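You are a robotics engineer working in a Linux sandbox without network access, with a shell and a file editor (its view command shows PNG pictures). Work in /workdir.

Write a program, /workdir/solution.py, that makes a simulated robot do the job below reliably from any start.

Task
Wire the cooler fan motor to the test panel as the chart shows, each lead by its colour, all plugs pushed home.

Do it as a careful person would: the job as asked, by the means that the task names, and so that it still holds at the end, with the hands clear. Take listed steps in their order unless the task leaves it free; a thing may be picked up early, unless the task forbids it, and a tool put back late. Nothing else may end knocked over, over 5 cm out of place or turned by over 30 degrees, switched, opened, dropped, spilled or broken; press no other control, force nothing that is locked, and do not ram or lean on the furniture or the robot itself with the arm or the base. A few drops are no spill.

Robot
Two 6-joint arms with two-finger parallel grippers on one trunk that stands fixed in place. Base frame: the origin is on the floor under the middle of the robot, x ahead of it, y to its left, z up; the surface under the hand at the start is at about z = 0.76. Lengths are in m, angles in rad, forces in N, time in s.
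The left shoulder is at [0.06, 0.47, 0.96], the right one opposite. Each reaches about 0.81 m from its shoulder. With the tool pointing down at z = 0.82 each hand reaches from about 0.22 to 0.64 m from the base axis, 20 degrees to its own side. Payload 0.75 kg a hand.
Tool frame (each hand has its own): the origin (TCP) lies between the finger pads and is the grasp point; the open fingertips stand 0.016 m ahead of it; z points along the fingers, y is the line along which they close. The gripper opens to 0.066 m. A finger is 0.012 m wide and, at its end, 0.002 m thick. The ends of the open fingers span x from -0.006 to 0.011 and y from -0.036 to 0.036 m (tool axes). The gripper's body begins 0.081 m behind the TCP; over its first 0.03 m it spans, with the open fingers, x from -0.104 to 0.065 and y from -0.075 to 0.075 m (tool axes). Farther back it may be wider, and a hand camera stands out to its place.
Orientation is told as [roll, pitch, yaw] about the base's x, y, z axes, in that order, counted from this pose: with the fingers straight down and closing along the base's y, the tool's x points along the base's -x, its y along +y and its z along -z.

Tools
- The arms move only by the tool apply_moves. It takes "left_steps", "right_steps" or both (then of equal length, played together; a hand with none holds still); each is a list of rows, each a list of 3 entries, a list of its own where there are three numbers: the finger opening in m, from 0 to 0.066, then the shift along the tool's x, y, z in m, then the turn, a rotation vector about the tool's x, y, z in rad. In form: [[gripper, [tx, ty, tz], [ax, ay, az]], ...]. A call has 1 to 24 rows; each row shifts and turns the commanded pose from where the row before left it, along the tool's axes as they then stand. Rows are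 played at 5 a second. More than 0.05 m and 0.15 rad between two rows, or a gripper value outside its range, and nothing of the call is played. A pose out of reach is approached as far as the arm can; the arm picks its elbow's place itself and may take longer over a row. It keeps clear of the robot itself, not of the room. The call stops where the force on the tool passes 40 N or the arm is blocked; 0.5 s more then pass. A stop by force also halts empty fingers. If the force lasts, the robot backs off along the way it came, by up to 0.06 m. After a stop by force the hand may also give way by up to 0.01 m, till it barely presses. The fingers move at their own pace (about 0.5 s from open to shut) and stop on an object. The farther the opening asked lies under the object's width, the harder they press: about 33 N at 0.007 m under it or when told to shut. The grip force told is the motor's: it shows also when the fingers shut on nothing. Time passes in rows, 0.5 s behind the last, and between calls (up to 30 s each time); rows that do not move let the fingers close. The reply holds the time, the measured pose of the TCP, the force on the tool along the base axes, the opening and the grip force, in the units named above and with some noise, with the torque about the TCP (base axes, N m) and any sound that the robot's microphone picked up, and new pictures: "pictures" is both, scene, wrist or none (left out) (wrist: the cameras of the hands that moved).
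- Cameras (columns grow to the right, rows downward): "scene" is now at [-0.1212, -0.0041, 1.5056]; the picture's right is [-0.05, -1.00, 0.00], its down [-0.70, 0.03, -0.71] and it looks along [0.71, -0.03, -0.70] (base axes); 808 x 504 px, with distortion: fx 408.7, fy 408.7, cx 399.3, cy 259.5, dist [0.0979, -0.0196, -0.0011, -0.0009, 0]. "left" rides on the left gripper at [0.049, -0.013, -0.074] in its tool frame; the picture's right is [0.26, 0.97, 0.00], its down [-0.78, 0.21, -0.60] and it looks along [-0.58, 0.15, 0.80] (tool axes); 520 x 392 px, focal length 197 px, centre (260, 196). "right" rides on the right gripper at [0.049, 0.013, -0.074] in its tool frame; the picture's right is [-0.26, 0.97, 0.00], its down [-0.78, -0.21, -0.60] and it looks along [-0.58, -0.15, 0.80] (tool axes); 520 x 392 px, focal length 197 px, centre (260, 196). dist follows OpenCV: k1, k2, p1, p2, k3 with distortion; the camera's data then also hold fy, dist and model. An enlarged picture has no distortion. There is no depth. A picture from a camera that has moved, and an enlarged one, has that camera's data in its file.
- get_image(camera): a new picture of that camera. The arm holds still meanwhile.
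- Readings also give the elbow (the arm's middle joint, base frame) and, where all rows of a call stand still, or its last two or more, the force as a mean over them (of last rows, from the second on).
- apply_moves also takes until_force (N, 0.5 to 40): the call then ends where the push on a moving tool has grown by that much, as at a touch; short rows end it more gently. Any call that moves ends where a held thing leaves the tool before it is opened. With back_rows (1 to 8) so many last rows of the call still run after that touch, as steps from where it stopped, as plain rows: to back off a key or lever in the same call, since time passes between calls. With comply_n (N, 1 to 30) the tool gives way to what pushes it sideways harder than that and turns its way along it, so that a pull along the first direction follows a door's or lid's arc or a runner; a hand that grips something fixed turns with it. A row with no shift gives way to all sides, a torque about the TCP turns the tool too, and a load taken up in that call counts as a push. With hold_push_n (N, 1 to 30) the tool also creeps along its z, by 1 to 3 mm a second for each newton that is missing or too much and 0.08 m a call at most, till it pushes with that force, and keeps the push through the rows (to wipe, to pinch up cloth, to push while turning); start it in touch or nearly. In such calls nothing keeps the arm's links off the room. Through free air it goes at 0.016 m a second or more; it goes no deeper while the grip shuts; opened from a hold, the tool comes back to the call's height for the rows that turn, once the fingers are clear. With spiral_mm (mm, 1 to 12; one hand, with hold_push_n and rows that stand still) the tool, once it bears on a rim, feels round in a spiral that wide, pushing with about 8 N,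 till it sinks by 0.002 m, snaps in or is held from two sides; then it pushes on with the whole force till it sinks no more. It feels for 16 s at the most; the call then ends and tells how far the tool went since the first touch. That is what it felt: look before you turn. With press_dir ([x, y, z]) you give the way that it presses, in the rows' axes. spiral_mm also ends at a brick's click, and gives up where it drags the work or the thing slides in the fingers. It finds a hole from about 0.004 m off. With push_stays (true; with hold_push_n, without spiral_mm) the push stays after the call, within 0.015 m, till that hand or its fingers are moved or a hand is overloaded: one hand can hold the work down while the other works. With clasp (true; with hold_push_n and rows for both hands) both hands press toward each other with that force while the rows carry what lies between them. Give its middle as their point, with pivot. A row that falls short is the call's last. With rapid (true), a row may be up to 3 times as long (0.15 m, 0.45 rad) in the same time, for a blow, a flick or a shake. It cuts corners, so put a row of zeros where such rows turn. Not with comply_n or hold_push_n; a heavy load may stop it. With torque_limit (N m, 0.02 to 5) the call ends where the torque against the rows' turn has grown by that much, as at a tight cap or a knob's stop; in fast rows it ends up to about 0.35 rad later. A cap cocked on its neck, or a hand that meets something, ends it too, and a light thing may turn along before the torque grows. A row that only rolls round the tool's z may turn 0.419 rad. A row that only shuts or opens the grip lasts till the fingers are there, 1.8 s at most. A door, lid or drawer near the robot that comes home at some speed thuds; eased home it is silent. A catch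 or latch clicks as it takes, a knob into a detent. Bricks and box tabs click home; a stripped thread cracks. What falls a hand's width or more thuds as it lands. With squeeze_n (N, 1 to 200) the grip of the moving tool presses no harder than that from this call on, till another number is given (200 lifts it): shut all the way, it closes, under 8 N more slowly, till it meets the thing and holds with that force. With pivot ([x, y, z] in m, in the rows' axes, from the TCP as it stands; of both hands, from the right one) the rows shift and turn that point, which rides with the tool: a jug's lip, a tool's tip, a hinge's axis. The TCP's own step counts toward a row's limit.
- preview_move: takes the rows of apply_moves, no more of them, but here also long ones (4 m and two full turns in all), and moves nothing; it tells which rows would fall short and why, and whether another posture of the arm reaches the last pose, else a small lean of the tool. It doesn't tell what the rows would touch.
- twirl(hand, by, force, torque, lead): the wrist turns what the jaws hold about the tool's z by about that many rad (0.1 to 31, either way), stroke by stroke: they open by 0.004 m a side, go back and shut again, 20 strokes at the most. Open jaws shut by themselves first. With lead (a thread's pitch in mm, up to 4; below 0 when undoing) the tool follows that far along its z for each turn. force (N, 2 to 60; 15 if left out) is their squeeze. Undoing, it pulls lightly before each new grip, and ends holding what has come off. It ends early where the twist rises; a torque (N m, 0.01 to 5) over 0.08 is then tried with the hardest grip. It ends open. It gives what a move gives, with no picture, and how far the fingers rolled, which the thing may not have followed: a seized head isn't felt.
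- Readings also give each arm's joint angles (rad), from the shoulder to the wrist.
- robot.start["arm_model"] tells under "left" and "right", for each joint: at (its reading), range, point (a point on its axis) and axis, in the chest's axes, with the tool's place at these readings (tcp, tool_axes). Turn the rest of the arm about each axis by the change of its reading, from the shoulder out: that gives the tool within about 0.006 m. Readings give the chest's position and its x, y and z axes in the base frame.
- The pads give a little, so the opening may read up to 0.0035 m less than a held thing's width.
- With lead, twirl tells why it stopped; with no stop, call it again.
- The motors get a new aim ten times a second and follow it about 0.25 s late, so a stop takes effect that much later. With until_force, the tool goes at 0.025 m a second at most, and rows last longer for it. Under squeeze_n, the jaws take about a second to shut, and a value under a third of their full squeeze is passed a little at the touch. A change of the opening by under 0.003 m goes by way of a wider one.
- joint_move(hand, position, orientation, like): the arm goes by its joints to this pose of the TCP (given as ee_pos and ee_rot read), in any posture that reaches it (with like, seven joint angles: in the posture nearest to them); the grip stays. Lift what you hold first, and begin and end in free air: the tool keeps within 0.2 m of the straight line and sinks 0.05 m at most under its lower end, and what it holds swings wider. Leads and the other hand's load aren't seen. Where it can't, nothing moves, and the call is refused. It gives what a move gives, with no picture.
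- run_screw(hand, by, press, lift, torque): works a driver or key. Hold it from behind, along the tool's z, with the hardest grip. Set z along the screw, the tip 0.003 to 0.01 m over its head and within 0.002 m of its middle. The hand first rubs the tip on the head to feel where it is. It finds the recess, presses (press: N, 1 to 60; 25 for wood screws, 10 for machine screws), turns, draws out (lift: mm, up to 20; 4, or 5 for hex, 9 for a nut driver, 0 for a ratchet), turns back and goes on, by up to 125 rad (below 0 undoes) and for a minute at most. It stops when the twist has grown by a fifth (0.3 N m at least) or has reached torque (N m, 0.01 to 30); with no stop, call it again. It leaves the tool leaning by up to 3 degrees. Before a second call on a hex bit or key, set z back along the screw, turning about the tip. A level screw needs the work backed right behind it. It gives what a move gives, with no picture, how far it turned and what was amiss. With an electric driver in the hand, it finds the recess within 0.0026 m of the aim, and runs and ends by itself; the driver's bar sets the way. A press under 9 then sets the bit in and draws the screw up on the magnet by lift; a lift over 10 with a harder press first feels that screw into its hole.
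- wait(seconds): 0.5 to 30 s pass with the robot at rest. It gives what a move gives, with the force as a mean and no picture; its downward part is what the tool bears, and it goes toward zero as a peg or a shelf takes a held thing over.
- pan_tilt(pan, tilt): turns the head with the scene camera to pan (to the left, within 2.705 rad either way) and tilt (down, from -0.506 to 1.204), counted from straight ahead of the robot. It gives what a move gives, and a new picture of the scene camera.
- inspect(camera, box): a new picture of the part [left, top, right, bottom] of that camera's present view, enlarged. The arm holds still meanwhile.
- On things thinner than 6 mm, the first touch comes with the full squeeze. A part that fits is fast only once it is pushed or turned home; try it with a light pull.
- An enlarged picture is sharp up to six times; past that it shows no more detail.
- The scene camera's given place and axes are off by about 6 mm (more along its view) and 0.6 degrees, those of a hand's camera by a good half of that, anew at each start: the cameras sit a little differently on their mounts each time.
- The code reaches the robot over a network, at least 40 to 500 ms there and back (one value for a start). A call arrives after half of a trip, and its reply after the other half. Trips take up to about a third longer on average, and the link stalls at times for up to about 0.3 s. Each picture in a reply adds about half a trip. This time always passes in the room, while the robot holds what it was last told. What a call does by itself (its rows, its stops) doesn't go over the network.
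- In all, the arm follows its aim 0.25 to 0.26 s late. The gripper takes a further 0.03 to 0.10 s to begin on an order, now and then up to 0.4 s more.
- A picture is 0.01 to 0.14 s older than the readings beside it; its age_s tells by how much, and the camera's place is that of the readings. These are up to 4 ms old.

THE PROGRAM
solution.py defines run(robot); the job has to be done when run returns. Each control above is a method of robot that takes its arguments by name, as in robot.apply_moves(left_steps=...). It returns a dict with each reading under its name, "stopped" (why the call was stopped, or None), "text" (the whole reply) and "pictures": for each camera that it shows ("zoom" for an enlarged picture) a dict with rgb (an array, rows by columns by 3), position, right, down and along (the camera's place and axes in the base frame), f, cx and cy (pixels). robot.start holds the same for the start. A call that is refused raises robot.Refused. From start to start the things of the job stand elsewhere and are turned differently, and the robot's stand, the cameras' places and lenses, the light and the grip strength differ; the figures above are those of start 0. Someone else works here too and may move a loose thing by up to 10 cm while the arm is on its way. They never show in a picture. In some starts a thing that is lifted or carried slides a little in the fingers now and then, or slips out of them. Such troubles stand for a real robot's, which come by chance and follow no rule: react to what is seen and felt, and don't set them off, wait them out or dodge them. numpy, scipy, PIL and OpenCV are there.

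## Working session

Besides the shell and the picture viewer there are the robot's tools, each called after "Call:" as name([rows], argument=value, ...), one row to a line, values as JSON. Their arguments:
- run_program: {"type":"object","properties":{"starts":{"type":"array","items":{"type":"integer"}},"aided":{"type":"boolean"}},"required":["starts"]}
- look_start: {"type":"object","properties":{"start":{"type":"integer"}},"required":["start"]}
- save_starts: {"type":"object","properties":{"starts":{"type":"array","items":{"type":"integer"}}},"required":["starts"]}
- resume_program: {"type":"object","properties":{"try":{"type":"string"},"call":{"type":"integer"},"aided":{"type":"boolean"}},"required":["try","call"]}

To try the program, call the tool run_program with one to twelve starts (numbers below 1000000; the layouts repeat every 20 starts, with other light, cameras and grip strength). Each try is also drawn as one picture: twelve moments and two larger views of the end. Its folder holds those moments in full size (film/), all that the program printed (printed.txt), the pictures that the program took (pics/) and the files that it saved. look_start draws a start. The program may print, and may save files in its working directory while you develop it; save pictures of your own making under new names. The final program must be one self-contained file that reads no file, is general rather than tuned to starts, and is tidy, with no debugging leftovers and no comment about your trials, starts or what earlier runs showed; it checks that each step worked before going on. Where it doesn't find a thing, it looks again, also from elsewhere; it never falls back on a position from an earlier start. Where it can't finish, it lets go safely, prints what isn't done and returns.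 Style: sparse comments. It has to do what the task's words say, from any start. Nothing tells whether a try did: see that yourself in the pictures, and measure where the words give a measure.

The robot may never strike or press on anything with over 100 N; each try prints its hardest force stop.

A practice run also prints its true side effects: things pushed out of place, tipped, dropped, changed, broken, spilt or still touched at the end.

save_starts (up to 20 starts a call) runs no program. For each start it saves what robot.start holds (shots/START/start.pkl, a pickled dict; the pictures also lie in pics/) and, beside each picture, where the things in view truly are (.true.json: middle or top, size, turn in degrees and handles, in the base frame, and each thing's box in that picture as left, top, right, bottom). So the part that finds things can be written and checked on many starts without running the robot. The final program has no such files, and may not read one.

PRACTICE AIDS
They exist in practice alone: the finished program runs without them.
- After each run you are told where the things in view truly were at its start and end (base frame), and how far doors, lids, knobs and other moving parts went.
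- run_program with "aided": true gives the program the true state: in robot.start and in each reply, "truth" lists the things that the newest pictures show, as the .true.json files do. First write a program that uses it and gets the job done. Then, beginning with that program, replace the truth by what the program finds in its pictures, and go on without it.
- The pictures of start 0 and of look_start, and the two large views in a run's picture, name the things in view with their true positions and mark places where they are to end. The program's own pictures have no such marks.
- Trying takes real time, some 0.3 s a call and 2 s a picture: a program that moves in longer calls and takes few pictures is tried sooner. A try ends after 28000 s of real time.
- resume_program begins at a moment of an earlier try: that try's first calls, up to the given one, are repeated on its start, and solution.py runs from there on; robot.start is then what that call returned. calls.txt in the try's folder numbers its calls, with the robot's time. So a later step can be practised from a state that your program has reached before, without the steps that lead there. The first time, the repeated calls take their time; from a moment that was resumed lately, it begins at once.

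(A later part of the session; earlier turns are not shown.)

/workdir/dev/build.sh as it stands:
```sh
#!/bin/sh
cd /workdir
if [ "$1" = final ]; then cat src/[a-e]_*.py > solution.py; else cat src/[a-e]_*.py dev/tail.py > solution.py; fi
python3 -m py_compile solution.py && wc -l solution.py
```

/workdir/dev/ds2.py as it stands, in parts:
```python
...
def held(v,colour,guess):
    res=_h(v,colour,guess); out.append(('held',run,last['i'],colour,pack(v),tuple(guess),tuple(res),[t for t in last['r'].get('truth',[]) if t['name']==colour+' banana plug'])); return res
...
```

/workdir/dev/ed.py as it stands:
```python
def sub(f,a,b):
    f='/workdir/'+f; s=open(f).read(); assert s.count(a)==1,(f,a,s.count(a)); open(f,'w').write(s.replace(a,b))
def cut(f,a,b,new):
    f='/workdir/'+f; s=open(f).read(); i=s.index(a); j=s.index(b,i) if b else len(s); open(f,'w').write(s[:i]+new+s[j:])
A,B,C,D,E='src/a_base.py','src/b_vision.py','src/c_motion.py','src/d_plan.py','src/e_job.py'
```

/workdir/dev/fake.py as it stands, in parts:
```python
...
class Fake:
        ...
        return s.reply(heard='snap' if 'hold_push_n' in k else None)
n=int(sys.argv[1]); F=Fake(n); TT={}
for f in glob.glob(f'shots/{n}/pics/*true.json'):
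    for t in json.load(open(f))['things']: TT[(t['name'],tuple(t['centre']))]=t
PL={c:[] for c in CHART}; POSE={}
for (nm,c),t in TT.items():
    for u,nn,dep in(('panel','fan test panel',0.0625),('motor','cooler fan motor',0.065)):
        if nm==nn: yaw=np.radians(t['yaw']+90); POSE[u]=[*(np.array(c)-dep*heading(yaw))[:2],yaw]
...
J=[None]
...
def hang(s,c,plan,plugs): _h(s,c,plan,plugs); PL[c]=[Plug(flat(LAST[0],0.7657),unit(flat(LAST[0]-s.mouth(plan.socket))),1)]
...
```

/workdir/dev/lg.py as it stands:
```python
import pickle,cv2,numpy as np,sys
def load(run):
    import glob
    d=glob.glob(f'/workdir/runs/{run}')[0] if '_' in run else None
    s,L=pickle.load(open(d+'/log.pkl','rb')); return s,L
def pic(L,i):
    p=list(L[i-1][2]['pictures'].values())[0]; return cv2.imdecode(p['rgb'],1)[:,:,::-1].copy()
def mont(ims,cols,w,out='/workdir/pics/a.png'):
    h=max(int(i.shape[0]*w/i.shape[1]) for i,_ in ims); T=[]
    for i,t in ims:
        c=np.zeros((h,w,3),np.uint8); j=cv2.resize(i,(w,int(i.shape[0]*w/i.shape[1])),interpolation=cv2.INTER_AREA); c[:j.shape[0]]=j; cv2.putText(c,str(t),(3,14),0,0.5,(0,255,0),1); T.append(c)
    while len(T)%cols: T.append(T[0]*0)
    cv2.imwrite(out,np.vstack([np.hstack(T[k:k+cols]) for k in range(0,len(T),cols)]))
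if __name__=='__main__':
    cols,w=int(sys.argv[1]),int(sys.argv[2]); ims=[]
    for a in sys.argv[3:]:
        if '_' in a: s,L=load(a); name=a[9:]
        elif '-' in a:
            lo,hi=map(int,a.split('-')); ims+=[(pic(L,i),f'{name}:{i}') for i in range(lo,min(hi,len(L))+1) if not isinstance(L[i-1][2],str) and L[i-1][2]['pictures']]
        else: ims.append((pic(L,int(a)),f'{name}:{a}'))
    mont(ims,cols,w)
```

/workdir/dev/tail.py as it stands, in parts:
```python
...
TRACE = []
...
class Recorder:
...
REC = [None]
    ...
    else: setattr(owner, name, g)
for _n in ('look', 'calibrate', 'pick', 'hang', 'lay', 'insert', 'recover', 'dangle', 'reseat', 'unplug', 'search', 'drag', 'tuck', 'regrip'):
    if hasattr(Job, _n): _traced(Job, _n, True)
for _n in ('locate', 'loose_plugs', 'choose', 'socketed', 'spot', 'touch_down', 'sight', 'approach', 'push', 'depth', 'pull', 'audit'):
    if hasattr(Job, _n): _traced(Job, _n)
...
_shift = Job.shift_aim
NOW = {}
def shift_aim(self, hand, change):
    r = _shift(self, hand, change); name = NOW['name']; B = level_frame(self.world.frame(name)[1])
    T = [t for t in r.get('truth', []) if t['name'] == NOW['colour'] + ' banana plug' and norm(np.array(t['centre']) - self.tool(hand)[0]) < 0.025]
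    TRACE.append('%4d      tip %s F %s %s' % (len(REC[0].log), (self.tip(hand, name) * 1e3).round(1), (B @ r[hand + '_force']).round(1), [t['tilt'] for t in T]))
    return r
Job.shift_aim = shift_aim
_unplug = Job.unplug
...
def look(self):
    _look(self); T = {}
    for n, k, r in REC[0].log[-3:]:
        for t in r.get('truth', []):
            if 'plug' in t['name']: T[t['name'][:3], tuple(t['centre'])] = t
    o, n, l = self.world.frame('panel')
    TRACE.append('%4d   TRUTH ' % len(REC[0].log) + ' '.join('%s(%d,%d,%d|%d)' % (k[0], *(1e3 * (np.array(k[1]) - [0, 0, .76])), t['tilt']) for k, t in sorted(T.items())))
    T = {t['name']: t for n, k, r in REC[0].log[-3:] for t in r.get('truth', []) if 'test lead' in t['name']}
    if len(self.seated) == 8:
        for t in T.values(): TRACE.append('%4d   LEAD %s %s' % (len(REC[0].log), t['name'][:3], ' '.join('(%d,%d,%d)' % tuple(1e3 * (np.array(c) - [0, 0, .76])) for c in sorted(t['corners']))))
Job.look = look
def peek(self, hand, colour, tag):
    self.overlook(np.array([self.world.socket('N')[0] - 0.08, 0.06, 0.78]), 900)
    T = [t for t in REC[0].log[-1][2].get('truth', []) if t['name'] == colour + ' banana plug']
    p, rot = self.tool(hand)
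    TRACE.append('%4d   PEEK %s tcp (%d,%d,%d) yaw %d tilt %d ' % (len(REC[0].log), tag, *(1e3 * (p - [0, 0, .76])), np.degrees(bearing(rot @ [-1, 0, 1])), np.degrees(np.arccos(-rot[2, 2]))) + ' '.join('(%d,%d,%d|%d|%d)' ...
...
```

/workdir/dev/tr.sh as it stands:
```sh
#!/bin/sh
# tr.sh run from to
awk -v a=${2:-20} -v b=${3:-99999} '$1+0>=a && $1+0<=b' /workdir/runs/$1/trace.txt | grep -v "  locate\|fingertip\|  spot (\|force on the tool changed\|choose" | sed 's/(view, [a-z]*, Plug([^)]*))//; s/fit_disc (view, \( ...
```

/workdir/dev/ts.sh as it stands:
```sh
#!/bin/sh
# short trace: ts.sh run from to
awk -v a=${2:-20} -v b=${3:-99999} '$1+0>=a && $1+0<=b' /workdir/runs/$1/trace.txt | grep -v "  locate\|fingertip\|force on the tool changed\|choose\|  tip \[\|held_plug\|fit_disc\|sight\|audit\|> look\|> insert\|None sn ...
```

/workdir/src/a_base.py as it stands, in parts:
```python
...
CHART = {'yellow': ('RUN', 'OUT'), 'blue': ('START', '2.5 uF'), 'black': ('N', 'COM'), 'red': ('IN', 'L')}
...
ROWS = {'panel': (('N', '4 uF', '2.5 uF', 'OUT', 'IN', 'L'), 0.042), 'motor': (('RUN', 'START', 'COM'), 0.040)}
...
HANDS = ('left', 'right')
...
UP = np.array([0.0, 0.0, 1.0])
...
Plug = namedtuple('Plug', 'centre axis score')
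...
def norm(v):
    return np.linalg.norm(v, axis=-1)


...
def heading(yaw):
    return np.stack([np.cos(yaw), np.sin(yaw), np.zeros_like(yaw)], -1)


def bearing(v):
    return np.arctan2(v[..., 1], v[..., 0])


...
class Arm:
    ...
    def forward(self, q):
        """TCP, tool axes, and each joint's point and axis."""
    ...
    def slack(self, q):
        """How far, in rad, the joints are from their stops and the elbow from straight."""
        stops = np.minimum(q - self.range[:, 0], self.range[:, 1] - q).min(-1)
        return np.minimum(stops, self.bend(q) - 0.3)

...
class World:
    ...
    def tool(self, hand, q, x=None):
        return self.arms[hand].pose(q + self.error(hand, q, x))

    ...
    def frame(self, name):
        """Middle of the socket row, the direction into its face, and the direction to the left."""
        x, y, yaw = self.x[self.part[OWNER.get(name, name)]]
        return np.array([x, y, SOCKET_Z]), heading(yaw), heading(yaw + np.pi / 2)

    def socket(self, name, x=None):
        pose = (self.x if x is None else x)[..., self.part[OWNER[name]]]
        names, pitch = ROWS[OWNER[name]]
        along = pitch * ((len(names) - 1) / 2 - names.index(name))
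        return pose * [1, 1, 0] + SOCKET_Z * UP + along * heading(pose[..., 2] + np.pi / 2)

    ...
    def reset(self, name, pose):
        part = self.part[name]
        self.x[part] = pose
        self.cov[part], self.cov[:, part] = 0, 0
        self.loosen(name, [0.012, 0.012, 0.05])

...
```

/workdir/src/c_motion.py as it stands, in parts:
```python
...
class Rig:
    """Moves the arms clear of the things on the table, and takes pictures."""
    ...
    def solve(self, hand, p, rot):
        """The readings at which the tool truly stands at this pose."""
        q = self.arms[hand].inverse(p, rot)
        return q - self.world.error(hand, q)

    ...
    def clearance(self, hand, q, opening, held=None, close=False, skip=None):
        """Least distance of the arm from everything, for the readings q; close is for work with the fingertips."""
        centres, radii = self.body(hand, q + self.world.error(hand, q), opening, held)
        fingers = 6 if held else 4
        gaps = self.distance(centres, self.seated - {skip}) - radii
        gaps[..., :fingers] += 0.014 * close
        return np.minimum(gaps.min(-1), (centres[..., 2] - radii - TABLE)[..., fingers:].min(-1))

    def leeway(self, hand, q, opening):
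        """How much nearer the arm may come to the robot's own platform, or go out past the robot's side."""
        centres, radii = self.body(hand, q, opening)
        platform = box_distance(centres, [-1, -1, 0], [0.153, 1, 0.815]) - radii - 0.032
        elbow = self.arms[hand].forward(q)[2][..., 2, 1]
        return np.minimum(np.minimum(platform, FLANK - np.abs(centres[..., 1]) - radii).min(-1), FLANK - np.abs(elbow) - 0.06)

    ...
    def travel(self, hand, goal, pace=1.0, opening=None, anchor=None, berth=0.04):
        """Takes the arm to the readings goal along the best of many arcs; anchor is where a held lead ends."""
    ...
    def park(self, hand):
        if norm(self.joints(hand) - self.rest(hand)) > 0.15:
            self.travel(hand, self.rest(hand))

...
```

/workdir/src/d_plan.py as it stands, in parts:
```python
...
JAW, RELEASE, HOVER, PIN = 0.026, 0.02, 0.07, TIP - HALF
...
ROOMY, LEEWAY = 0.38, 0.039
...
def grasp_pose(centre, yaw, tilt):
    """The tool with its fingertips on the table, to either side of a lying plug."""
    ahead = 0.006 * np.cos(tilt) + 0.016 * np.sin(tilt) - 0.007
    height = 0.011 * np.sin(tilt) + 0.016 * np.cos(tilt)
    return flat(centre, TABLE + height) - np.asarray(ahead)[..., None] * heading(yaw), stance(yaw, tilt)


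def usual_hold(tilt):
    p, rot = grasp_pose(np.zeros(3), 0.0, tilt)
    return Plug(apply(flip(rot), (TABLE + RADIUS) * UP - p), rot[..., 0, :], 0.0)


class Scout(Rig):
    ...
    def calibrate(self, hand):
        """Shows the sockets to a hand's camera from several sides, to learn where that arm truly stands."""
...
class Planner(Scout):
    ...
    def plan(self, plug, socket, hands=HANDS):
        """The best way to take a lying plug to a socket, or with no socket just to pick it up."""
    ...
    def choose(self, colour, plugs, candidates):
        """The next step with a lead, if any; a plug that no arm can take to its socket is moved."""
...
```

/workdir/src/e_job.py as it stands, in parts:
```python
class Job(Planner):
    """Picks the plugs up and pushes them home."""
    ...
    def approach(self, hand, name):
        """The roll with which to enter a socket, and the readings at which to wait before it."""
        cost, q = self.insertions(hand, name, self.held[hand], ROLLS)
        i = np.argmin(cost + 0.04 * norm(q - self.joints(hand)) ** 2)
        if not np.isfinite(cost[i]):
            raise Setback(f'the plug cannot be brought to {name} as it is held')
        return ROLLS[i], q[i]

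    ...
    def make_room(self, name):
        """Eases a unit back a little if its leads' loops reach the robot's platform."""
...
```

View /workdir/start0/pics/000_scene.png

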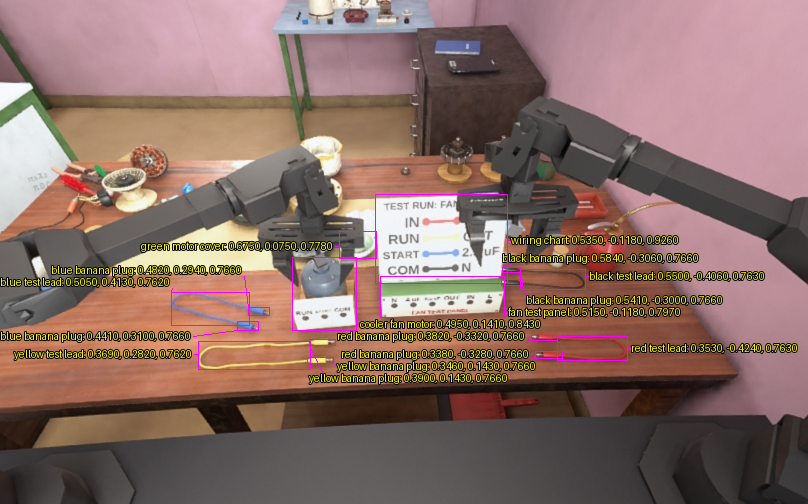

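```bash
cd /workdir && cat > /tmp/e.py <<'EOF'
from ed import *
T='dev/tail.py'
sub(T,"'drag', 'tuck', 'regrip'):","'regrip', 'make_room'):")
sub(T,"'pull', 'audit'):","'pull', 'audit', 'next_lead'):")
sub(T,"""    r = _shift(self, hand, change); name = NOW['name']; B""","""    r = _shift(self, hand, change)
    if not self.held[hand]:
        TRACE.append('%4d      tip [tcp %s F %s' % (len(REC[0].log), (self.tool(hand)[0] * 1e3).round(1), np.round(r[hand + '_force'], 1)))
        return r
    name = NOW['name']; B""")
sub(T,"""    if len(self.seated) == 8:
""","""    if len(self.seated) == 8:
        U = {t['name']: t for n, k, r in REC[0].log[-3:] for t in r.get('truth', []) if t['name'] in ('fan test panel', 'cooler fan motor')}
        TRACE.append('%4d   UNITS %s' % (len(REC[0].log), ' '.join('%s(%d,%d|%.0f)' % (k[:3], *(1e3 * np.array(t['centre'][:2])), t['yaw']) for k, t in U.items())))
""")
cut(T,"def peek(self",None,"")
EOF
PYTHONPATH=dev python3 /tmp/e.py && dev/build.sh && cat > dev/fk.py <<'EOF'
import sys,pickle,time,json,glob; import numpy as np
src=open('dev/fake.py').read(); exec(src[:src.index("n=int(sys.argv[1])")])
Rig.FRICTION=Rig.FRICTION*0.01
class T:
    def may_be_filled(s,p): return np.zeros(p.shape[:-1],bool)
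    leads={}
_reply=Fake.reply
def reply(s,stopped=None,**k):
    r=_reply(s,stopped,**k)
    for h in HANDS: r[h+'_force']=np.zeros(3)
    return r
Fake.reply=reply
def stats(J,F):
    C=np.array([(J.clearance(h,q,w,close=True),J.leeway(h,q,w),J.arms[h].slack(q),-abs(J.arms[h].forward(q)[2][2,1])) for h,q,w in F.path]); F.path=[]
    return 'clr %.3f lee %.3f slk %.2f elb %.2f'%tuple(C.min(0))
for n in map(int,sys.argv[1:]):
    F=Fake(n); REC[0]=rec=Recorder(F); J=Job(rec); J.table=T(); J.located=True; TT={}; PL={c:[] for c in CHART}
    for f in glob.glob(f'shots/{n}/pics/*true.json'):
        for t in json.load(open(f))['things']: TT[(t['name'],tuple(t['centre']))]=t
    for (nm,c),t in TT.items():
        for u,nn,dep in(('panel','fan test panel',0.0625),('motor','cooler fan motor',0.065)):
            if nm==nn: yaw=np.radians(t['yaw']+90); J.world.reset(u,[*(np.array(c)-dep*heading(yaw))[:2],yaw])
        if 'banana' in nm:
            col=nm.split()[0]; ax=heading(np.radians(t['yaw']+(-90 if col in('yellow','blue') else 90))); PL[col].append(Plug(np.array(c)-0.002*ax,ax,1))
    for h in HANDS: J.park(h)
    V=[]
    J.glance=lambda h:V.append(h[0]); J.sight=lambda v,l:{}; fingertip=lambda v,s:(0,0,0); J.world.settle=lambda v:v
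    for h in HANDS: J.calibrate(h)
    print(n,'cal',''.join(V),stats(J,F))
    for c in CHART:
        O=[]; plan=J.choose(c,PL[c],PL[c])
        if plan is None: print(n,c,'NO PLAN'); continue
        h=plan.hand; p,rot=grasp_pose(plan.plug.centre,bearing(plan.plug.axis)+plan.skew,plan.tilt)
        J.travel(h,J.solve(h,p+HOVER*UP,rot),opening=JAW)
        F.q[h]=J.solve(h,p+0.045*UP,rot); J.state=F.reply(); J.held[h]=usual_hold(plan.tilt); J.opening[h]=0; F.w[h]=0.0101; J.state=F.reply()
        try:
            if plan.socket: J.hang(h,c,plan.socket,0); roll,q=J.approach(h,plan.socket); J.travel(h,q,pace=0.7,berth=0.02)
        except Setback as e: O.append(str(e))
        J.held[h]=None; J.park(h)
        print(n,c[:3],h[0],'%.1f'%plan.cost,plan.socket,' '.join(O),stats(J,F),flush=True)
        J.seated|=set(CHART[c])
    J.places={u:J.world.frame(u)[0] for u in ROWS}
    for u in ('motor','panel'):
        x0=J.world.frame(u)[0].copy(); m=min(J.world.socket(s)[0] for s in ROWS[u][0])
        try: J.make_room(u)
        except Setback as e: print(e)
        if F.path: print(n,u,'%.3f'%m,F.path[-1][0],'moved %.3f'%norm(J.world.frame(u)[0]-x0),'tilt %d'%np.degrees(np.arccos(-J.tool(F.path[-1][0])[1][2,2])),stats(J,F))
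        elif m<ROOMY-0.008: print(n,u,'%.3f'%m,'NOT MOVED')
        for h in HANDS: J.park(h)
        F.path=[]
EOF
time python3 dev/fk.py 0 1 2 3 2>&1 | cut -c1-150
```

```text
1778 solution.py
0 cal lllrrr clr 0.104 lee 0.021 slk 0.49 elb -0.50
0 yel l 1.6 RUN  clr 0.051 lee 0.030 slk 0.19 elb -0.49
0 blu l 0.9 START  clr 0.041 lee 0.012 slk 0.16 elb -0.51
0 bla r 0.9 N  clr 0.030 lee 0.027 slk 0.36 elb -0.50
0 red r 0.9 IN  clr 0.045 lee 0.018 slk 0.18 elb -0.50
1 cal lllrrr clr 0.063 lee 0.012 slk 0.34 elb -0.51
1 yel l 0.7 RUN  clr 0.063 lee 0.017 slk 0.23 elb -0.50
1 blu l 0.7 START  clr 0.041 lee 0.024 slk 0.24 elb -0.50
1 bla r 3.6 COM  clr 0.013 lee 0.011 slk 0.32 elb -0.51
1 red r 1.1 IN  clr 0.046 lee -0.005 slk 0.22 elb -0.53
1 motor 0.319 left moved 0.037 tilt 40 clr 0.017 lee 0.017 slk 0.50 elb -0.50
2 cal lllrrr clr 0.100 lee 0.007 slk 0.46 elb -0.52
2 yel l 0.8 RUN  clr 0.065 lee 0.011 slk 0.24 elb -0.51
2 blu l 0.8 START  clr 0.042 lee 0.015 slk 0.20 elb -0.51
2 bla r 1.8 N  clr 0.018 lee 0.021 slk 0.31 elb -0.50
2 red r 2.2 IN  clr 0.043 lee 0.015 slk 0.46 elb -0.51
2 motor 0.310 left moved 0.037 tilt 39 clr 0.018 lee 0.010 slk 0.50 elb -0.51
2 panel 0.329 right moved 0.038 tilt 44 clr 0.017 lee 0.012 slk 0.50 elb -0.50
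3 cal lllrrr clr 0.043 lee 0.006 slk 0.49 elb -0.52
3 yel l 1.7 RUN  clr 0.054 lee 0.014 slk 0.23 elb -0.51
3 blu l 0.9 START  clr 0.041 lee 0.018 slk 0.39 elb -0.51
3 bla r 4.6 N  clr 0.041 lee 0.020 slk 0.12 elb -0.51
3 red r 4.9 IN  clr 0.051 lee 0.022 slk 0.49 elb -0.50
3 motor 0.361 left moved 0.019 tilt 46 clr 0.018 lee 0.018 slk 0.50 elb -0.51
3 panel 0.310 left moved 0.038 tilt 46 clr 0.016 lee 0.012 slk 0.44 elb -0.50
real	1m25.608s
user	0m53.007s
sys	0m0.418s
```

```bash
cd /workdir && (python3 dev/fk.py 4 5 6 7 8 9 10 11 12 13 14 15 16 17 18 19 > /tmp/fk.log 2>&1 &) ; cp -r src src_018
```

```text
(no output)
```

Call:
run_program(starts=[61,62,63,64,65,69,70,76], aided=true)

```text
start 61: the program ran to its end; ended at 1335 s after 656 calls; force stops 0; side effects: tr yellow lead a on the floor; tr yellow lead b on the floor; tr blue lead a on the floor; tr blue lead b on the floor; picture: runs/018_start61/film.png
truly, at the start (base frame, m): red test lead middle [0.325, -0.433, 0.763]; red banana plug middle [0.281, -0.346, 0.766], turned 12.0 degrees; red banana plug middle [0.324, -0.336, 0.766], turned 12.0 degrees; yellow test lead middle [0.333, 0.343, 0.762]; yellow banana plug middle [0.296, 0.206, 0.766], turned -7.0 degrees; yellow banana plug middle [0.34, 0.201, 0.766], turned -7.0 degrees; blue test lead middle [0.454, 0.316, 0.762]; blue banana plug middle [0.439, 0.195, 0.766], turned 2.0 degrees; blue banana plug middle [0.483, 0.197, 0.766], turned 2.0 degrees; black test lead middle [0.45, -0.462, 0.763]; black banana plug middle [0.425, -0.358, 0.766], turned 1.0 degrees; black banana plug middle [0.469, -0.357, 0.766], turned 1.0 degrees; cooler fan motor middle [0.385, 0.053, 0.843], turned -88.0 degrees; wiring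 chart middle [0.466, -0.174, 0.926], turned -96.0 degrees; fan test panel middle [0.446, -0.173, 0.797], turned -96.0 degrees; green motor cover middle [0.625, 0.025, 0.778], turned 90.0 degrees
truly, at the end (base frame, m): red test lead middle [0.271, -0.24, 0.788]; red banana plug middle [0.366, -0.228, 0.802], turned -94.0 degrees; red banana plug middle [0.362, -0.269, 0.802], turned -171.0 degrees; black test lead middle [0.262, -0.042, 0.78]; black banana plug middle [0.334, 0.01, 0.802], turned 92.0 degrees; black banana plug middle [0.381, -0.061, 0.802], turned -95.0 degrees; wiring chart middle [0.466, -0.174, 0.926], turned -96.0 degrees; binding thread reel middle [0.555, -0.48, 0.785], turned 90.0 degrees; oil can middle [0.55, -0.61, 0.853], turned 90.0 degrees; fan test panel middle [0.446, -0.173, 0.797], turned -96.0 degrees
truly, parts that move: grey motor shaft turns from 0 (shut) to 360 (open) degrees: 0.1 at the start, 0.1 to 0.1 on the way, 0.1 at the end
RUN is not where it was seen
RUN is not where it was seen
no hand can get at a loose yellow plug
START is not where it was seen
no hand can get at a loose blue plug
no hand can get at a loose blue plug
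no hand can get at a loose yellow plug
no hand can get at a loose yellow plug
no hand can get at a loose yellow plug
no hand can get at a loose blue plug
no hand can get at a loose blue plug
no hand can get at a loose blue plug
no hand can get at a loose yellow plug
no hand can get at a loose yellow plug
no hand can get at a loose yellow plug
no hand can get at a loose blue plug
no hand can get at a loose blue plug
no hand can get at a loose blue plug
no hand can get at a loose yellow plug
no hand can get at a loose yellow plug
no hand can get at a loose yellow plug
no hand can get at a loose blue plug
no hand can get at a loose blue plug
no hand can get at a loose blue plug
Not done: the yellow lead is not plugged into RUN.
Not done: the yellow lead is not plugged into OUT.
Not done: the blue lead is not plugged into START.
Not done: the blue lead is not plugged into 2.5 uF.

start 62: the program ran to its end; ended at 862 s after 479 calls; force stops 0; side effects: tr red lead is still touched; picture: runs/018_start62/film.png
truly, at the start (base frame, m): red test lead middle [0.25, -0.328, 0.763]; red banana plug middle [0.247, -0.231, 0.766], turned -13.0 degrees; red banana plug middle [0.29, -0.24, 0.766], turned -13.0 degrees; yellow test lead middle [0.249, 0.434, 0.762]; yellow banana plug middle [0.243, 0.293, 0.766], turned 6.0 degrees; yellow banana plug middle [0.286, 0.298, 0.766], turned 6.0 degrees; blue test lead middle [0.401, 0.42, 0.762]; blue banana plug middle [0.411, 0.299, 0.766], turned 14.0 degrees; blue banana plug middle [0.453, 0.31, 0.766], turned 14.0 degrees; black test lead middle [0.453, -0.386, 0.763]; black banana plug middle [0.387, -0.303, 0.766], turned 26.0 degrees; black banana plug middle [0.426, -0.284, 0.766],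 turned 26.0 degrees; cooler fan motor middle [0.376, 0.146, 0.843], turned -88.0 degrees; wiring chart middle [0.41, -0.084, 0.926], turned -90.0 degrees; fan test panel middle [0.391, -0.084, 0.797], turned -90.0 degrees; green motor cover middle [0.575, 0.125, 0.778], turned 90.0 degrees
truly, at the end (base frame, m): red test lead middle [0.229, -0.184, 0.793]; red banana plug middle [0.316, -0.146, 0.802], turned -10.0 degrees; red banana plug middle [0.316, -0.188, 0.802], turned 90.0 degrees; yellow test lead middle [0.242, 0.044, 0.8]; yellow banana plug middle [0.316, -0.104, 0.802], turned 89.0 degrees; yellow banana plug middle [0.33, 0.183, 0.802], turned 96.0 degrees; blue test lead middle [0.244, 0.066, 0.793]; blue banana plug middle [0.315, -0.062, 0.802], turned -71.0 degrees; blue banana plug middle [0.332, 0.143, 0.802], turned -85.0 degrees; black test lead middle [0.251, 0.062, 0.79]; black banana plug middle [0.317, 0.022, 0.802], turned -91.0 degrees; black banana plug middle [0.333, 0.103, 0.802], turned 79.0 degrees; oil can middle [0.501, -0.512, 0.853], turned 90.0 degrees; binding thread reel middle [0.505, -0.38, 0.785], turned 90.0 degrees; wiring chart middle [0.41, -0.084, 0.926], turned -90.0 degrees; cooler fan motor middle [0.409, 0.147, 0.843], turned -88.0 degrees
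the yellow plug sits badly in the fingers
the black plug sits badly in the fingers

start 63: the program ran to its end; ended at 687 s after 435 calls; force stops 0; side effects: none; picture: runs/018_start63/film.png
truly, at the start (base frame, m): red test lead middle [0.197, -0.325, 0.762]; red banana plug middle [0.238, -0.237, 0.766], turned -42.0 degrees; red banana plug middle [0.272, -0.264, 0.766], turned -39.0 degrees; yellow test lead middle [0.283, 0.377, 0.762]; yellow banana plug middle [0.283, 0.239, 0.766], turned 2.0 degrees; yellow banana plug middle [0.327, 0.241, 0.766], turned 9.0 degrees; blue test lead middle [0.334, 0.434, 0.762]; blue banana plug middle [0.319, 0.313, 0.766], turned 42.0 degrees; blue banana plug middle [0.363, 0.316, 0.766], turned 3.0 degrees; black test lead middle [0.35, -0.357, 0.763]; black banana plug middle [0.371, -0.252, 0.766], turned -24.0 degrees; black banana plug middle [0.411, -0.27, 0.766], turned -24.0 degrees; wiring chart middle [0.41, -0.042, 0.926], turned -100.0 degrees; cooler fan motor middle [0.428, 0.194, 0.843], turned -87.0 degrees; fan test panel middle [0.39, -0.038, 0.797], turned -100.0 degrees; green motor cover middle [0.575, 0.125, 0.778], turned 90.0 degrees
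truly, at the end (base frame, m): red test lead middle [0.223, -0.129, 0.789]; red banana plug middle [0.299, -0.129, 0.802], turned -100.0 degrees; red banana plug middle [0.305, -0.087, 0.802], turned -103.0 degrees; yellow test lead middle [0.241, 0.098, 0.783]; yellow banana plug middle [0.364, 0.232, 0.802], turned -142.0 degrees; yellow banana plug middle [0.313, -0.046, 0.802], turned 80.0 degrees; blue test lead middle [0.243, 0.123, 0.794]; blue banana plug middle [0.32, -0.004, 0.802], turned -100.0 degrees; blue banana plug middle [0.366, 0.192, 0.802], turned -87.0 degrees; black test lead middle [0.252, 0.132, 0.786]; black banana plug middle [0.367, 0.152, 0.802], turned 103.0 degrees; black banana plug middle [0.336, 0.078, 0.802], turned 79.0 degrees; oil can middle [0.5, -0.51, 0.853], turned 90.0 degrees; binding thread reel middle [0.505, -0.38, 0.785], turned 90.0 degrees; cooler fan motor middle [0.443, 0.195, 0.843], turned -87.0 degrees; blue lead wire middle [0.571, -0.47, 0.761]

start 64: the program ran to its end; ended at 760 s after 448 calls; force stops 0; side effects: none; picture: runs/018_start64/film.png
truly, at the start (base frame, m): red test lead middle [0.422, -0.425, 0.763]; red banana plug middle [0.396, -0.332, 0.766], turned 1.0 degrees; red banana plug middle [0.44, -0.33, 0.766], turned 1.0 degrees; yellow test lead middle [0.501, 0.351, 0.762]; yellow banana plug middle [0.415, 0.238, 0.766], turned -28.0 degrees; yellow banana plug middle [0.453, 0.217, 0.766], turned -29.0 degrees; blue test lead middle [0.384, 0.242, 0.765]; blue banana plug middle [0.406, 0.123, 0.766], turned 21.0 degrees; blue banana plug middle [0.446, 0.141, 0.766], turned 21.0 degrees; black test lead middle [0.608, -0.461, 0.763]; black banana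 plug middle [0.559, -0.369, 0.766], turned 21.0 degrees; black banana plug middle [0.6, -0.353, 0.766], turned 21.0 degrees; wiring chart middle [0.574, -0.14, 0.926], turned -96.0 degrees; fan test panel middle [0.554, -0.138, 0.797], turned -96.0 degrees; cooler fan motor middle [0.569, 0.1, 0.843], turned -94.0 degrees
truly, at the end (base frame, m): red test lead middle [0.379, -0.203, 0.785]; red banana plug middle [0.473, -0.192, 0.802], turned -94.0 degrees; red banana plug middle [0.468, -0.234, 0.801], turned 24.0 degrees; yellow test lead middle [0.373, 0.009, 0.775]; yellow banana plug middle [0.477, -0.15, 0.802], turned -97.0 degrees; yellow banana plug middle [0.494, 0.145, 0.802], turned -112.0 degrees; blue test lead middle [0.384, 0.017, 0.788]; blue banana plug middle [0.483, -0.109, 0.802], turned -96.0 degrees; blue banana plug middle [0.492, 0.105, 0.802], turned 102.0 degrees; black test lead middle [0.389, 0.029, 0.785]; black banana plug middle [0.489, 0.065, 0.801], turned 21.0 degrees; black banana plug middle [0.49, -0.025, 0.802], turned 83.0 degrees
the fingers came down on something
the yellow plug is not where it was seen
the yellow plug is not where it was seen
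the yellow plug is not where it was seen

start 65: the program ran to its end; ended at 666 s after 353 calls; force stops 0; side effects: none; picture: runs/018_start65/film.png
truly, at the start (base frame, m): red test lead middle [0.354, -0.327, 0.763]; red banana plug middle [0.348, -0.23, 0.766], turned -11.0 degrees; red banana plug middle [0.392, -0.238, 0.766], turned -11.0 degrees; yellow test lead middle [0.463, 0.398, 0.766]; yellow banana plug middle [0.362, 0.301, 0.766], turned -36.0 degrees; yellow banana plug middle [0.397, 0.275, 0.766], turned -37.0 degrees; blue test lead middle [0.401, 0.462, 0.762]; blue banana plug middle [0.451, 0.352, 0.766], turned 35.0 degrees; blue banana plug middle [0.487, 0.377, 0.766], turned 32.0 degrees; black test lead middle [0.418, -0.41, 0.763]; black banana plug middle [0.447, -0.308, 0.766], turned -29.0 degrees; black banana plug middle [0.486, -0.328, 0.766], turned -29.0 degrees; cooler fan motor middle [0.512, 0.187, 0.843], turned -83.0 degrees; wiring chart middle [0.525, -0.044, 0.926], turned -80.0 degrees; fan test panel middle [0.505, -0.048, 0.797], turned -80.0 degrees; green motor cover middle [0.675, 0.125, 0.778], turned 90.0 degrees
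truly, at the end (base frame, m): red test lead middle [0.355, -0.161, 0.786]; red banana plug middle [0.443, -0.123, 0.802], turned -75.0 degrees; red banana plug middle [0.45, -0.165, 0.802], turned -77.0 degrees; yellow test lead middle [0.319, 0.064, 0.776]; yellow banana plug middle [0.435, -0.082, 0.802], turned -80.0 degrees; yellow banana plug middle [0.431, 0.217, 0.802], turned -99.0 degrees; blue test lead middle [0.329, 0.068, 0.782]; blue banana plug middle [0.427, -0.041, 0.802], turned -80.0 degrees; blue banana plug middle [0.436, 0.177, 0.802], turned -85.0 degrees; black test lead middle [0.327, 0.088, 0.79]; black banana plug middle [0.441, 0.137, 0.802], turned -86.0 degrees; black banana plug middle [0.413, 0.042, 0.802], turned 97.0 degrees; oil can middle [0.6, -0.51, 0.853], turned 90.0 degrees; cooler fan motor middle [0.513, 0.187, 0.843], turned -83.0 degrees
the fingers came down on something

start 69: the program ran to its end; ended at 639 s after 396 calls; force stops 0; side effects: none; picture: runs/018_start69/film.png
truly, at the start (base frame, m): red test lead middle [0.298, -0.473, 0.763]; red banana plug middle [0.25, -0.389, 0.766], turned 15.0 degrees; red banana plug middle [0.292, -0.376, 0.766], turned 15.0 degrees; yellow test lead middle [0.295, 0.193, 0.762]; yellow banana plug middle [0.258, 0.057, 0.766], turned -7.0 degrees; yellow banana plug middle [0.302, 0.052, 0.766], turned -7.0 degrees; blue test lead middle [0.42, 0.378, 0.762]; blue banana plug middle [0.389, 0.261, 0.766], turned -6.0 degrees; blue banana plug middle [0.432, 0.257, 0.766], turned -6.0 degrees; black test lead middle [0.389, -0.45, 0.763]; black banana plug middle [0.415, -0.347, 0.766], turned -27.0 degrees; black banana plug middle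 [0.455, -0.367, 0.766], turned -27.0 degrees; wiring chart middle [0.41, -0.147, 0.926], turned -85.0 degrees; cooler fan motor middle [0.406, 0.088, 0.843], turned -102.0 degrees; fan test panel middle [0.39, -0.148, 0.797], turned -85.0 degrees; green motor cover middle [0.575, 0.025, 0.778], turned 90.0 degrees
truly, at the end (base frame, m): red test lead middle [0.263, -0.242, 0.787]; red banana plug middle [0.354, -0.213, 0.802], turned -25.0 degrees; red banana plug middle [0.357, -0.255, 0.802], turned 45.0 degrees; yellow test lead middle [0.255, -0.011, 0.781]; yellow banana plug middle [0.371, 0.136, 0.802], turned 88.0 degrees; yellow banana plug middle [0.351, -0.171, 0.802], turned 94.0 degrees; blue test lead middle [0.257, 0.001, 0.796]; blue banana plug middle [0.348, -0.13, 0.802], turned -86.0 degrees; blue banana plug middle [0.364, 0.097, 0.802], turned 93.0 degrees; black test lead middle [0.249, 0.015, 0.796]; black banana plug middle [0.357, 0.058, 0.802], turned 78.0 degrees; black banana plug middle [0.342, -0.046, 0.802], turned 37.0 degrees; binding thread reel middle [0.505, -0.48, 0.785], turned 90.0 degrees; oil can middle [0.5, -0.61, 0.853], turned 90.0 degrees; wiring chart middle [0.433, -0.144, 0.926], turned -86.0 degrees; fan test panel middle [0.424, -0.145, 0.797], turned -86.0 degrees
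truly, parts that move: grey motor shaft turns from 0 (shut) to 360 (open) degrees: 0.1 at the start, 0.1 to 0.1 on the way, 0.1 at the end

start 70: the program ran to its end; ended at 612 s after 399 calls; force stops 0; side effects: none; picture: runs/018_start70/film.png
truly, at the start (base frame, m): red test lead middle [0.319, -0.45, 0.763]; red banana plug middle [0.285, -0.358, 0.766], turned 6.0 degrees; red banana plug middle [0.328, -0.353, 0.766], turned 6.0 degrees; yellow test lead middle [0.292, 0.259, 0.762]; yellow banana plug middle [0.223, 0.136, 0.766], turned -21.0 degrees; yellow banana plug middle [0.265, 0.12, 0.766], turned -21.0 degrees; blue test lead middle [0.471, 0.415, 0.762]; blue banana plug middle [0.403, 0.32, 0.766], turned -35.0 degrees; blue banana plug middle [0.439, 0.295, 0.766], turned -35.0 degrees; black test lead middle [0.456, -0.461, 0.763]; black banana plug middle [0.458, -0.357, 0.766], turned -9.0 degrees; black banana plug middle [0.501, -0.363, 0.766], turned -8.0 degrees; wiring chart middle [0.426, -0.11, 0.926], turned -86.0 degrees; cooler fan motor middle [0.401, 0.117, 0.843], turned -95.0 degrees; fan test panel middle [0.407, -0.112, 0.797], turned -86.0 degrees; green motor cover middle [0.575, 0.075, 0.778], turned 90.0 degrees
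truly, at the end (base frame, m): red test lead middle [0.247, -0.208, 0.786]; red banana plug middle [0.338, -0.18, 0.802], turned 19.0 degrees; red banana plug middle [0.341, -0.222, 0.802], turned 9.0 degrees; yellow test lead middle [0.245, 0.029, 0.797]; yellow banana plug middle [0.335, -0.138, 0.802], turned 89.0 degrees; yellow banana plug middle [0.364, 0.163, 0.802], turned 89.0 degrees; blue test lead middle [0.252, 0.029, 0.793]; blue banana plug middle [0.332, -0.096, 0.802], turned -87.0 degrees; blue banana plug middle [0.359, 0.123, 0.802], turned -128.0 degrees; black test lead middle [0.24, 0.039, 0.787]; black banana plug middle [0.355, 0.083, 0.802], turned 45.0 degrees; black banana plug middle [0.325, -0.013, 0.802], turned 77.0 degrees; oil can middle [0.5, -0.56, 0.853], turned 90.0 degrees; binding thread reel middle [0.504, -0.431, 0.785], turned 92.0 degrees; wiring chart middle [0.427, -0.11, 0.926], turned -86.0 degrees; blue lead wire middle [0.571, -0.52, 0.761]
truly, parts that move: grey motor shaft turns from 0 (shut) to 360 (open) degrees: 0.1 at the start, 0.1 to 0.1 on the way, 0.1 at the end

start 76: the program ran to its end; ended at 1236 s after 849 calls; force stops 1, the hardest at 40 N; side effects: none; picture: runs/018_start76/film.png
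truly, at the start (base frame, m): red test lead middle [0.301, -0.483, 0.763]; red banana plug middle [0.269, -0.391, 0.766], turned 5.0 degrees; red banana plug middle [0.312, -0.386, 0.766], turned 5.0 degrees; yellow test lead middle [0.212, 0.294, 0.762]; yellow banana plug middle [0.267, 0.163, 0.766], turned -148.0 degrees; yellow banana plug middle [0.305, 0.187, 0.766], turned -137.0 degrees; blue test lead middle [0.465, 0.359, 0.762]; blue banana plug middle [0.413, 0.249, 0.766], turned -16.0 degrees; blue banana plug middle [0.455, 0.238, 0.766], turned -16.0 degrees; black test lead middle [0.457, -0.469, 0.763]; black banana plug middle [0.402, -0.38, 0.766], turned 23.0 degrees; black banana plug middle [0.442, -0.363, 0.766], turned 23.0 degrees; wiring chart middle [0.426, -0.159, 0.926], turned -86.0 degrees; fan test panel middle [0.407, -0.161, 0.797], turned -86.0 degrees; cooler fan motor middle [0.4, 0.069, 0.843], turned -94.0 degrees; binding thread reel middle [0.505, -0.48, 0.785], turned 90.0 degrees
truly, at the end (base frame, m): red test lead middle [0.268, -0.256, 0.786]; red banana plug middle [0.358, -0.227, 0.802], turned -82.0 degrees; red banana plug middle [0.362, -0.269, 0.802], turned -67.0 degrees; yellow test lead middle [0.246, -0.04, 0.791]; yellow banana plug middle [0.355, -0.185, 0.802], turned -86.0 degrees; yellow banana plug middle [0.358, 0.108, 0.802], turned 112.0 degrees; blue test lead middle [0.264, -0.033, 0.794]; blue banana plug middle [0.352, -0.144, 0.802], turned -83.0 degrees; blue banana plug middle [0.356, 0.068, 0.802], turned 102.0 degrees; black test lead middle [0.259, -0.007, 0.807]; black banana plug middle [0.345, -0.06, 0.802], turned -86.0 degrees; black banana plug middle [0.354, 0.028, 0.802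], turned 91.0 degrees; wiring chart middle [0.446, -0.158, 0.926], turned -86.0 degrees; binding thread reel middle [0.505, -0.48, 0.785], turned 90.0 degrees; oil can middle [0.5, -0.61, 0.853], turned 90.0 degrees; fan test panel middle [0.428, -0.159, 0.797], turned -86.0 degrees
truly, parts that move: grey motor shaft turns from 0 (shut) to 360 (open) degrees: 0.1 at the start, 0.1 to 0.1 on the way, 0.1 at the end
the black plug did not go into COM
the black plug did not go into COM
```

```bash
cd /workdir; cat /tmp/fk.log | awk '/NO PLAN|NOT MOVED|cannot|lee -/' ; dev/ts.sh 018_start61 20 260 | head -90
```

```text
9 red r 1.2 IN  clr 0.044 lee -0.027 slk 0.40 elb -0.55
16 red r 1.2 IN  clr 0.045 lee -0.018 slk 0.42 elb -0.54
 23 next_lead () -> yellow
 23 > pick (yellow, 0.7 left t16 s0 [342.5 202.9 765.8],[-0.12 -0.99 0. ],1.00) RUN))
 28 td -> -0.0017
 31 > hang (left, yellow, RUN, 0)
 44 > lay (left, yellow)
 46 td -> -0.0010
 52 next_lead () -> yellow
 52 > pick (yellow, 0.5 left t16 s0 [257.7 141.7 765.9],[0.74 0.68 0. ],0.98) RUN))
 58 td -> -0.0015
 61 > hang (left, yellow, RUN, 0.0300)
 68 ! None thud 
 74 > lay (left, yellow)
 76 td -> -0.0010
 77 ! None thud 
 78 ! None thud, thud 
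 82 next_lead () -> yellow
 82 > search (yellow)
 99 next_lead () -> blue
 99 > pick (blue, 0.7 left t21 s0 [484. 199.7 765.8],[0.04 -1. 0. ],0.97) START))
 104 td -> -0.0018
 107 > hang (left, blue, START, 0)
 120 > lay (left, blue)
 122 td -> -0.0012
 123 ! None thud, thud 
 128 next_lead () -> blue
 128 > search (blue)
 145 next_lead () -> blue
 145 > search (blue)
 162 next_lead () -> black
 162 > pick (black, 2.6 right t31 s0 [422.6 -362.2 765.8],[-0.02 1. 0. ],0.99) COM))
 167 td -> -0.0030
 170 > hang (right, black, COM, 0)
 198 push (right, COM, 0.1745, 0.0003) -> True
 204 next_lead () -> black
 204 > pick (black, 2.7 right t26 s-24 [253.9 -150.4 765.8],[0.57 -0.82 -0. ],0.79) N))
 211 td -> -0.0012
 236 > regrip (right, N)
 240 push (right, N, 0.3491, 0.0003) -> True
 246 next_lead () -> red
 246 > pick (red, 1.1 right t26 s0 [280.8 -348.7 765.8],[-0.24 0.97 0. ],0.99) IN))
 251 td -> -0.0017
```

View /workdir/runs/018_start61/film.png

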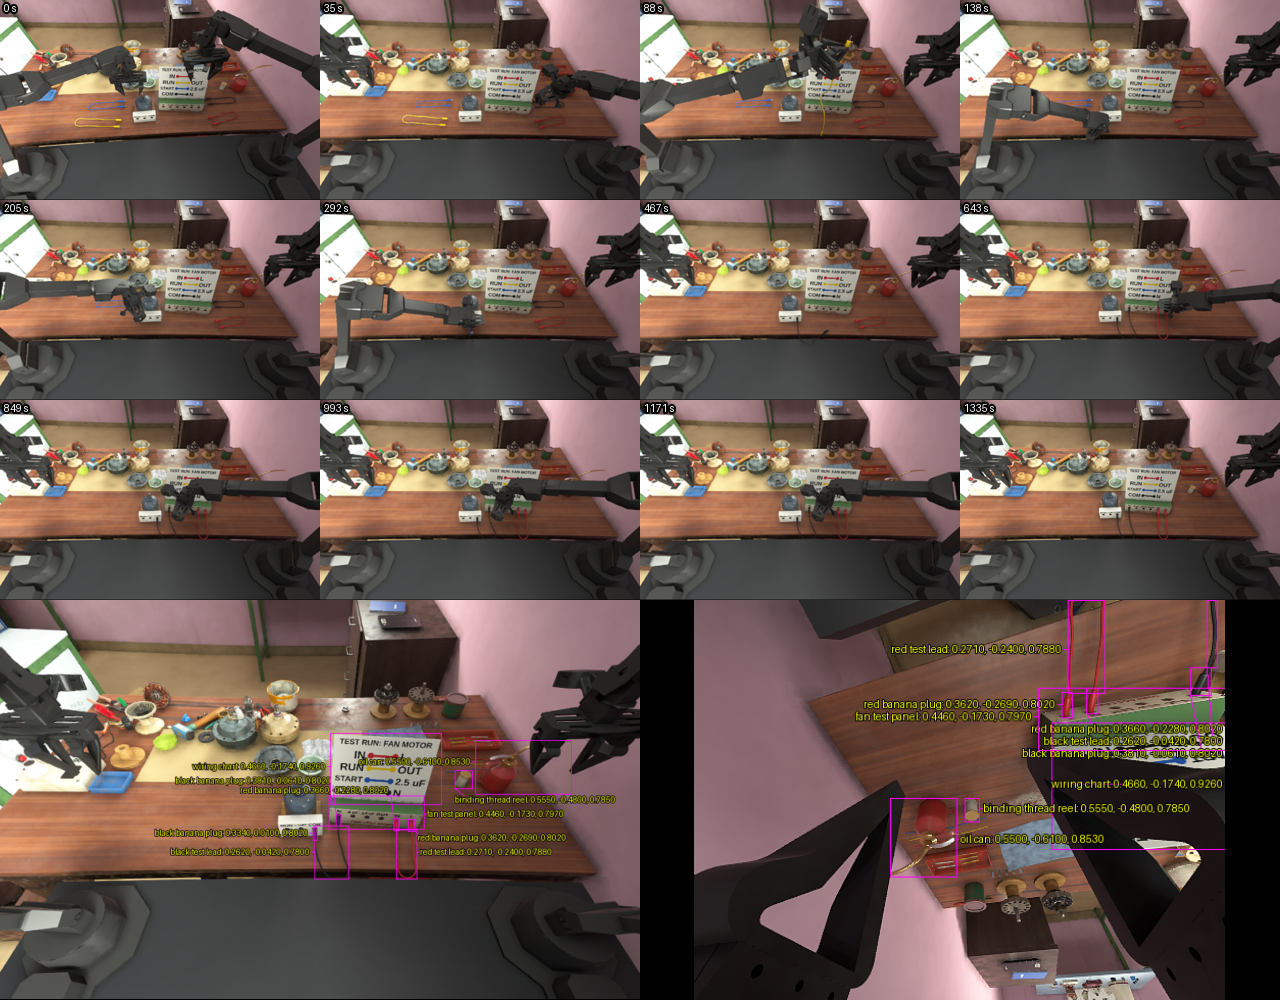

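```bash
cd /workdir && dev/tr.sh 018_start61 0 125 | cut -c1-200 | grep -v "audit\|next_lead" | head -80; python3 dev/lg.py 3 520 018_start61 38-43 66-73
```

```text
 0 > look ()
 6 TRUTH bla(425,-358,6|90) bla(469,-357,6|90) blu(439,195,6|90) blu(483,197,6|90) red(281,-346,6|90) red(324,-336,6|90) yel(296,2
 6 > calibrate (left)
 8 sight (view, 3) -> {COM,OUT,2.5 uF,N,4 uF}
 10 sight (view, 3) -> {OUT,2.5 uF,IN,L,N,4 uF}
 12 sight (view, 3) -> {L,IN,RUN,START,COM,4 uF,N,2.5 uF,OUT}
 13 > calibrate (right)
 15 sight (view, 3) -> {IN,OUT,L}
 17 sight (view, 3) -> {L,OUT,N,IN,4 uF,2.5 uF,COM}
 19 sight (view, 3) -> {IN,N,2.5 uF,L,4 uF,OUT}
 20 > look ()
 23 TRUTH bla(425,-358,6|90) bla(469,-357,6|90) blu(439,195,6|90) blu(483,197,6|90) red(281,-346,6|90) red(324,-336,6|90) yel(296,
 23 loose_plugs (blue, ) -> (Plug([485.4 198.8 765.8],[0.04 -1. 0. ],0.97), Plug([441.3 196.9 765.8],[0.04 -1. 0. ],0.95))
 23 loose_plugs (black, ) -> (Plug([422.6 -362.8 765.8],[-0.01 1. 0. ],0.98), Plug([466.5 -362. 765.8],[-0.02 1. -0. ],0.96))
 23 loose_plugs (red, ) -> (Plug([279.8 -348.9 765.8],[-0.24 0.97 0. ],0.96), Plug([322.7 -338.9 765.8],[-0.24 0.97 0. ],0.95))
 23 loose_plugs (yellow, ) -> (Plug([298.8 208. 765.9],[-0.12 -0.99 0. ],1.00), Plug([342.5 202.9 765.8],[-0.12 -0.99 0. ],1.00))
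 23 > pick (yellow, Plan(0.7 left t16 s0 Plug([342.5 202.9 765.8],[-0.12 -0.99 0. ],1.00) RUN))
 28 touch_down (left, [0.3416 0.2083 0.7784], R) -> -0.0017
 31 held_plug -> Plug([-1. -1.1 12.2],[-0.95 0. 0.3 ],1.00)
 31 approach (left, RUN) -> (0.0000, [1.3106 0.3903 1.8792 -0.6663 0.8828 1.7573])
 31 > hang (left, yellow, RUN, 0)
 38 > insert (left, yellow, RUN)
 38 approach (left, RUN) -> (0.0000, [1.3106 0.3903 1.8792 -0.6663 0.8828 1.7573])
 40 sight (view, 1) -> {N,COM,START}
 42 held_plug -> Plug([-0.8 0.1 11.6],[-0.98 -0. 0.19],0.97)
 42 disc [0.3189 0.089 0.802 ] 0.0080) -> ([0.3187 0.097 0.804 ], 0.0000)
 44 held_plug -> Plug([-0.9 -0.1 11.2],[-0.98 -0.01 0.18],1.00)
 44 disc [0.3189 0.089 0.802 ] 0.0040) -> ([0.3188 0.0933 0.8049], 0.1250)
 44 insert SETBACK RUN is not where it was seen
 44 > recover ()
 44 > lay (left, yellow)
 46 touch_down (left, [0.2735 0.1341 0.7777], R) -> -0.0010
 48 > look ()
 52 TRUTH bla(425,-358,6|90) bla(469,-357,6|90) blu(439,195,6|90) blu(483,197,6|90) red(281,-346,6|90) red(324,-336,6|90) yel(205,
 52 loose_plugs (yellow, ) -> (Plug([257.7 141.7 765.9],[0.74 0.68 0. ],0.98))
 52 > pick (yellow, Plan(0.5 left t16 s0 Plug([257.7 141.7 765.9],[0.74 0.68 0. ],0.98) RUN))
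 58 touch_down (left, [0.253 0.135 0.7791], R) -> -0.0015
 61 held_plug -> Plug([-3.5 -0.3 9.3],[-0.98 0.01 0.18],0.93)
 61 approach (left, RUN) -> (-0.1745, [1.2274 0.3116 1.991 -0.5352 0.629 1.634 ])
 61 > hang (left, yellow, RUN, 0.0300)
 68 ! None thud 
 68 > insert (left, yellow, RUN)
 68 approach (left, RUN) -> (-0.1745, [1.2274 0.3116 1.991 -0.5352 0.629 1.634 ])
 70 sight (view, 1) -> {COM,4 uF,N}
 72 held_plug -> Plug([-1.6 0.4 9.9],[-0.98 0.01 0.18],0.97)
 72 disc [0.3184 0.0894 0.802 ] 0.0080) -> ([0.3181 0.0967 0.8084], 0.1000)
 74 held_plug -> Plug([-2.7 0.6 10.5],[-0.99 -0. 0.16],0.96)
 74 disc [0.3184 0.0894 0.802 ] 0.0040) -> ([0.3183 0.0904 0.798 ], 0.0000)
 74 insert SETBACK RUN is not where it was seen
 74 > recover ()
 74 > lay (left, yellow)
 76 touch_down (left, [0.3035 0.185 0.7776], R) -> -0.0010
 77 ! None thud 
 78 ! None thud, thud 
 78 > look ()
 82 TRUTH bla(425,-358,6|90) bla(469,-357,6|90) blu(439,195,6|90) blu(483,197,6|90) red(281,-346,6|90) red(324,-336,6|90) yel(258,
 82 loose_plugs (yellow, ) -> ()
 82 > search (yellow)
 84 loose_plugs (yellow, (view)) -> ()
 86 loose_plugs (yellow, (view)) -> ()
 88 loose_plugs (yellow, (view)) -> ()
 91 loose_plugs (yellow, (view)) -> ()
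 93 loose_plugs (yellow, (view)) -> ()
 95 loose_plugs (yellow, (view)) -> ()
 96 > recover ()
 96 > look ()
 99 TRUTH bla(425,-358,6|90) bla(469,-357,6|90) blu(439,195,6|90) blu(483,197,6|90) red(281,-346,6|90) red(324,-336,6|90) yel(258,
 99 loose_plugs (black, ) -> (Plug([422.5 -362.1 765.8],[-0.02 1. 0. ],0.99), Plug([466.5 -360.9 765.9],[-0.01 1. -0. ],0.94))
 99 loose_plugs (red, ) -> (Plug([322.6 -338.5 765.8],[-0.24 0.97 0. ],0.98), Plug([279.6 -348.5 765.8],[-0.24 0.97 0. ],0.95))
 99 loose_plugs (yellow, ) -> ()
 99 loose_plugs (blue, ) -> (Plug([484. 199.7 765.8],[0.04 -1. 0. ],0.97), Plug([439.9 197.7 765.8],[0.04 -1. 0. ],0.95))
 99 > pick (blue, Plan(0.7 left t21 s0 Plug([484. 199.7 765.8],[0.04 -1. 0. ],0.97) START))
 104 touch_down (left, [0.4822 0.206 0.7789], R) -> -0.0018
 107 held_plug -> Plug([-1.4 -0.6 13.1],[-0.93 0. 0.37],1.00)
 107 approach (left, START) -> (0.0000, [1.3629 0.5007 1.7134 -0.7148 0.9663 1.801 ])
 107 > hang (left, blue, START, 0)
 114 > insert (left, blue, START)
 114 approach (left, START) -> (0.0000, [1.3629 0.5007 1.7134 -0.7148 0.9663 1.801 ])
 116 sight (view, 1) -> {N,4 uF,COM}
 118 held_plug -> Plug([-0.3 -0.1 12.5],[-0.95 -0.01 0.32],1.00)
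```

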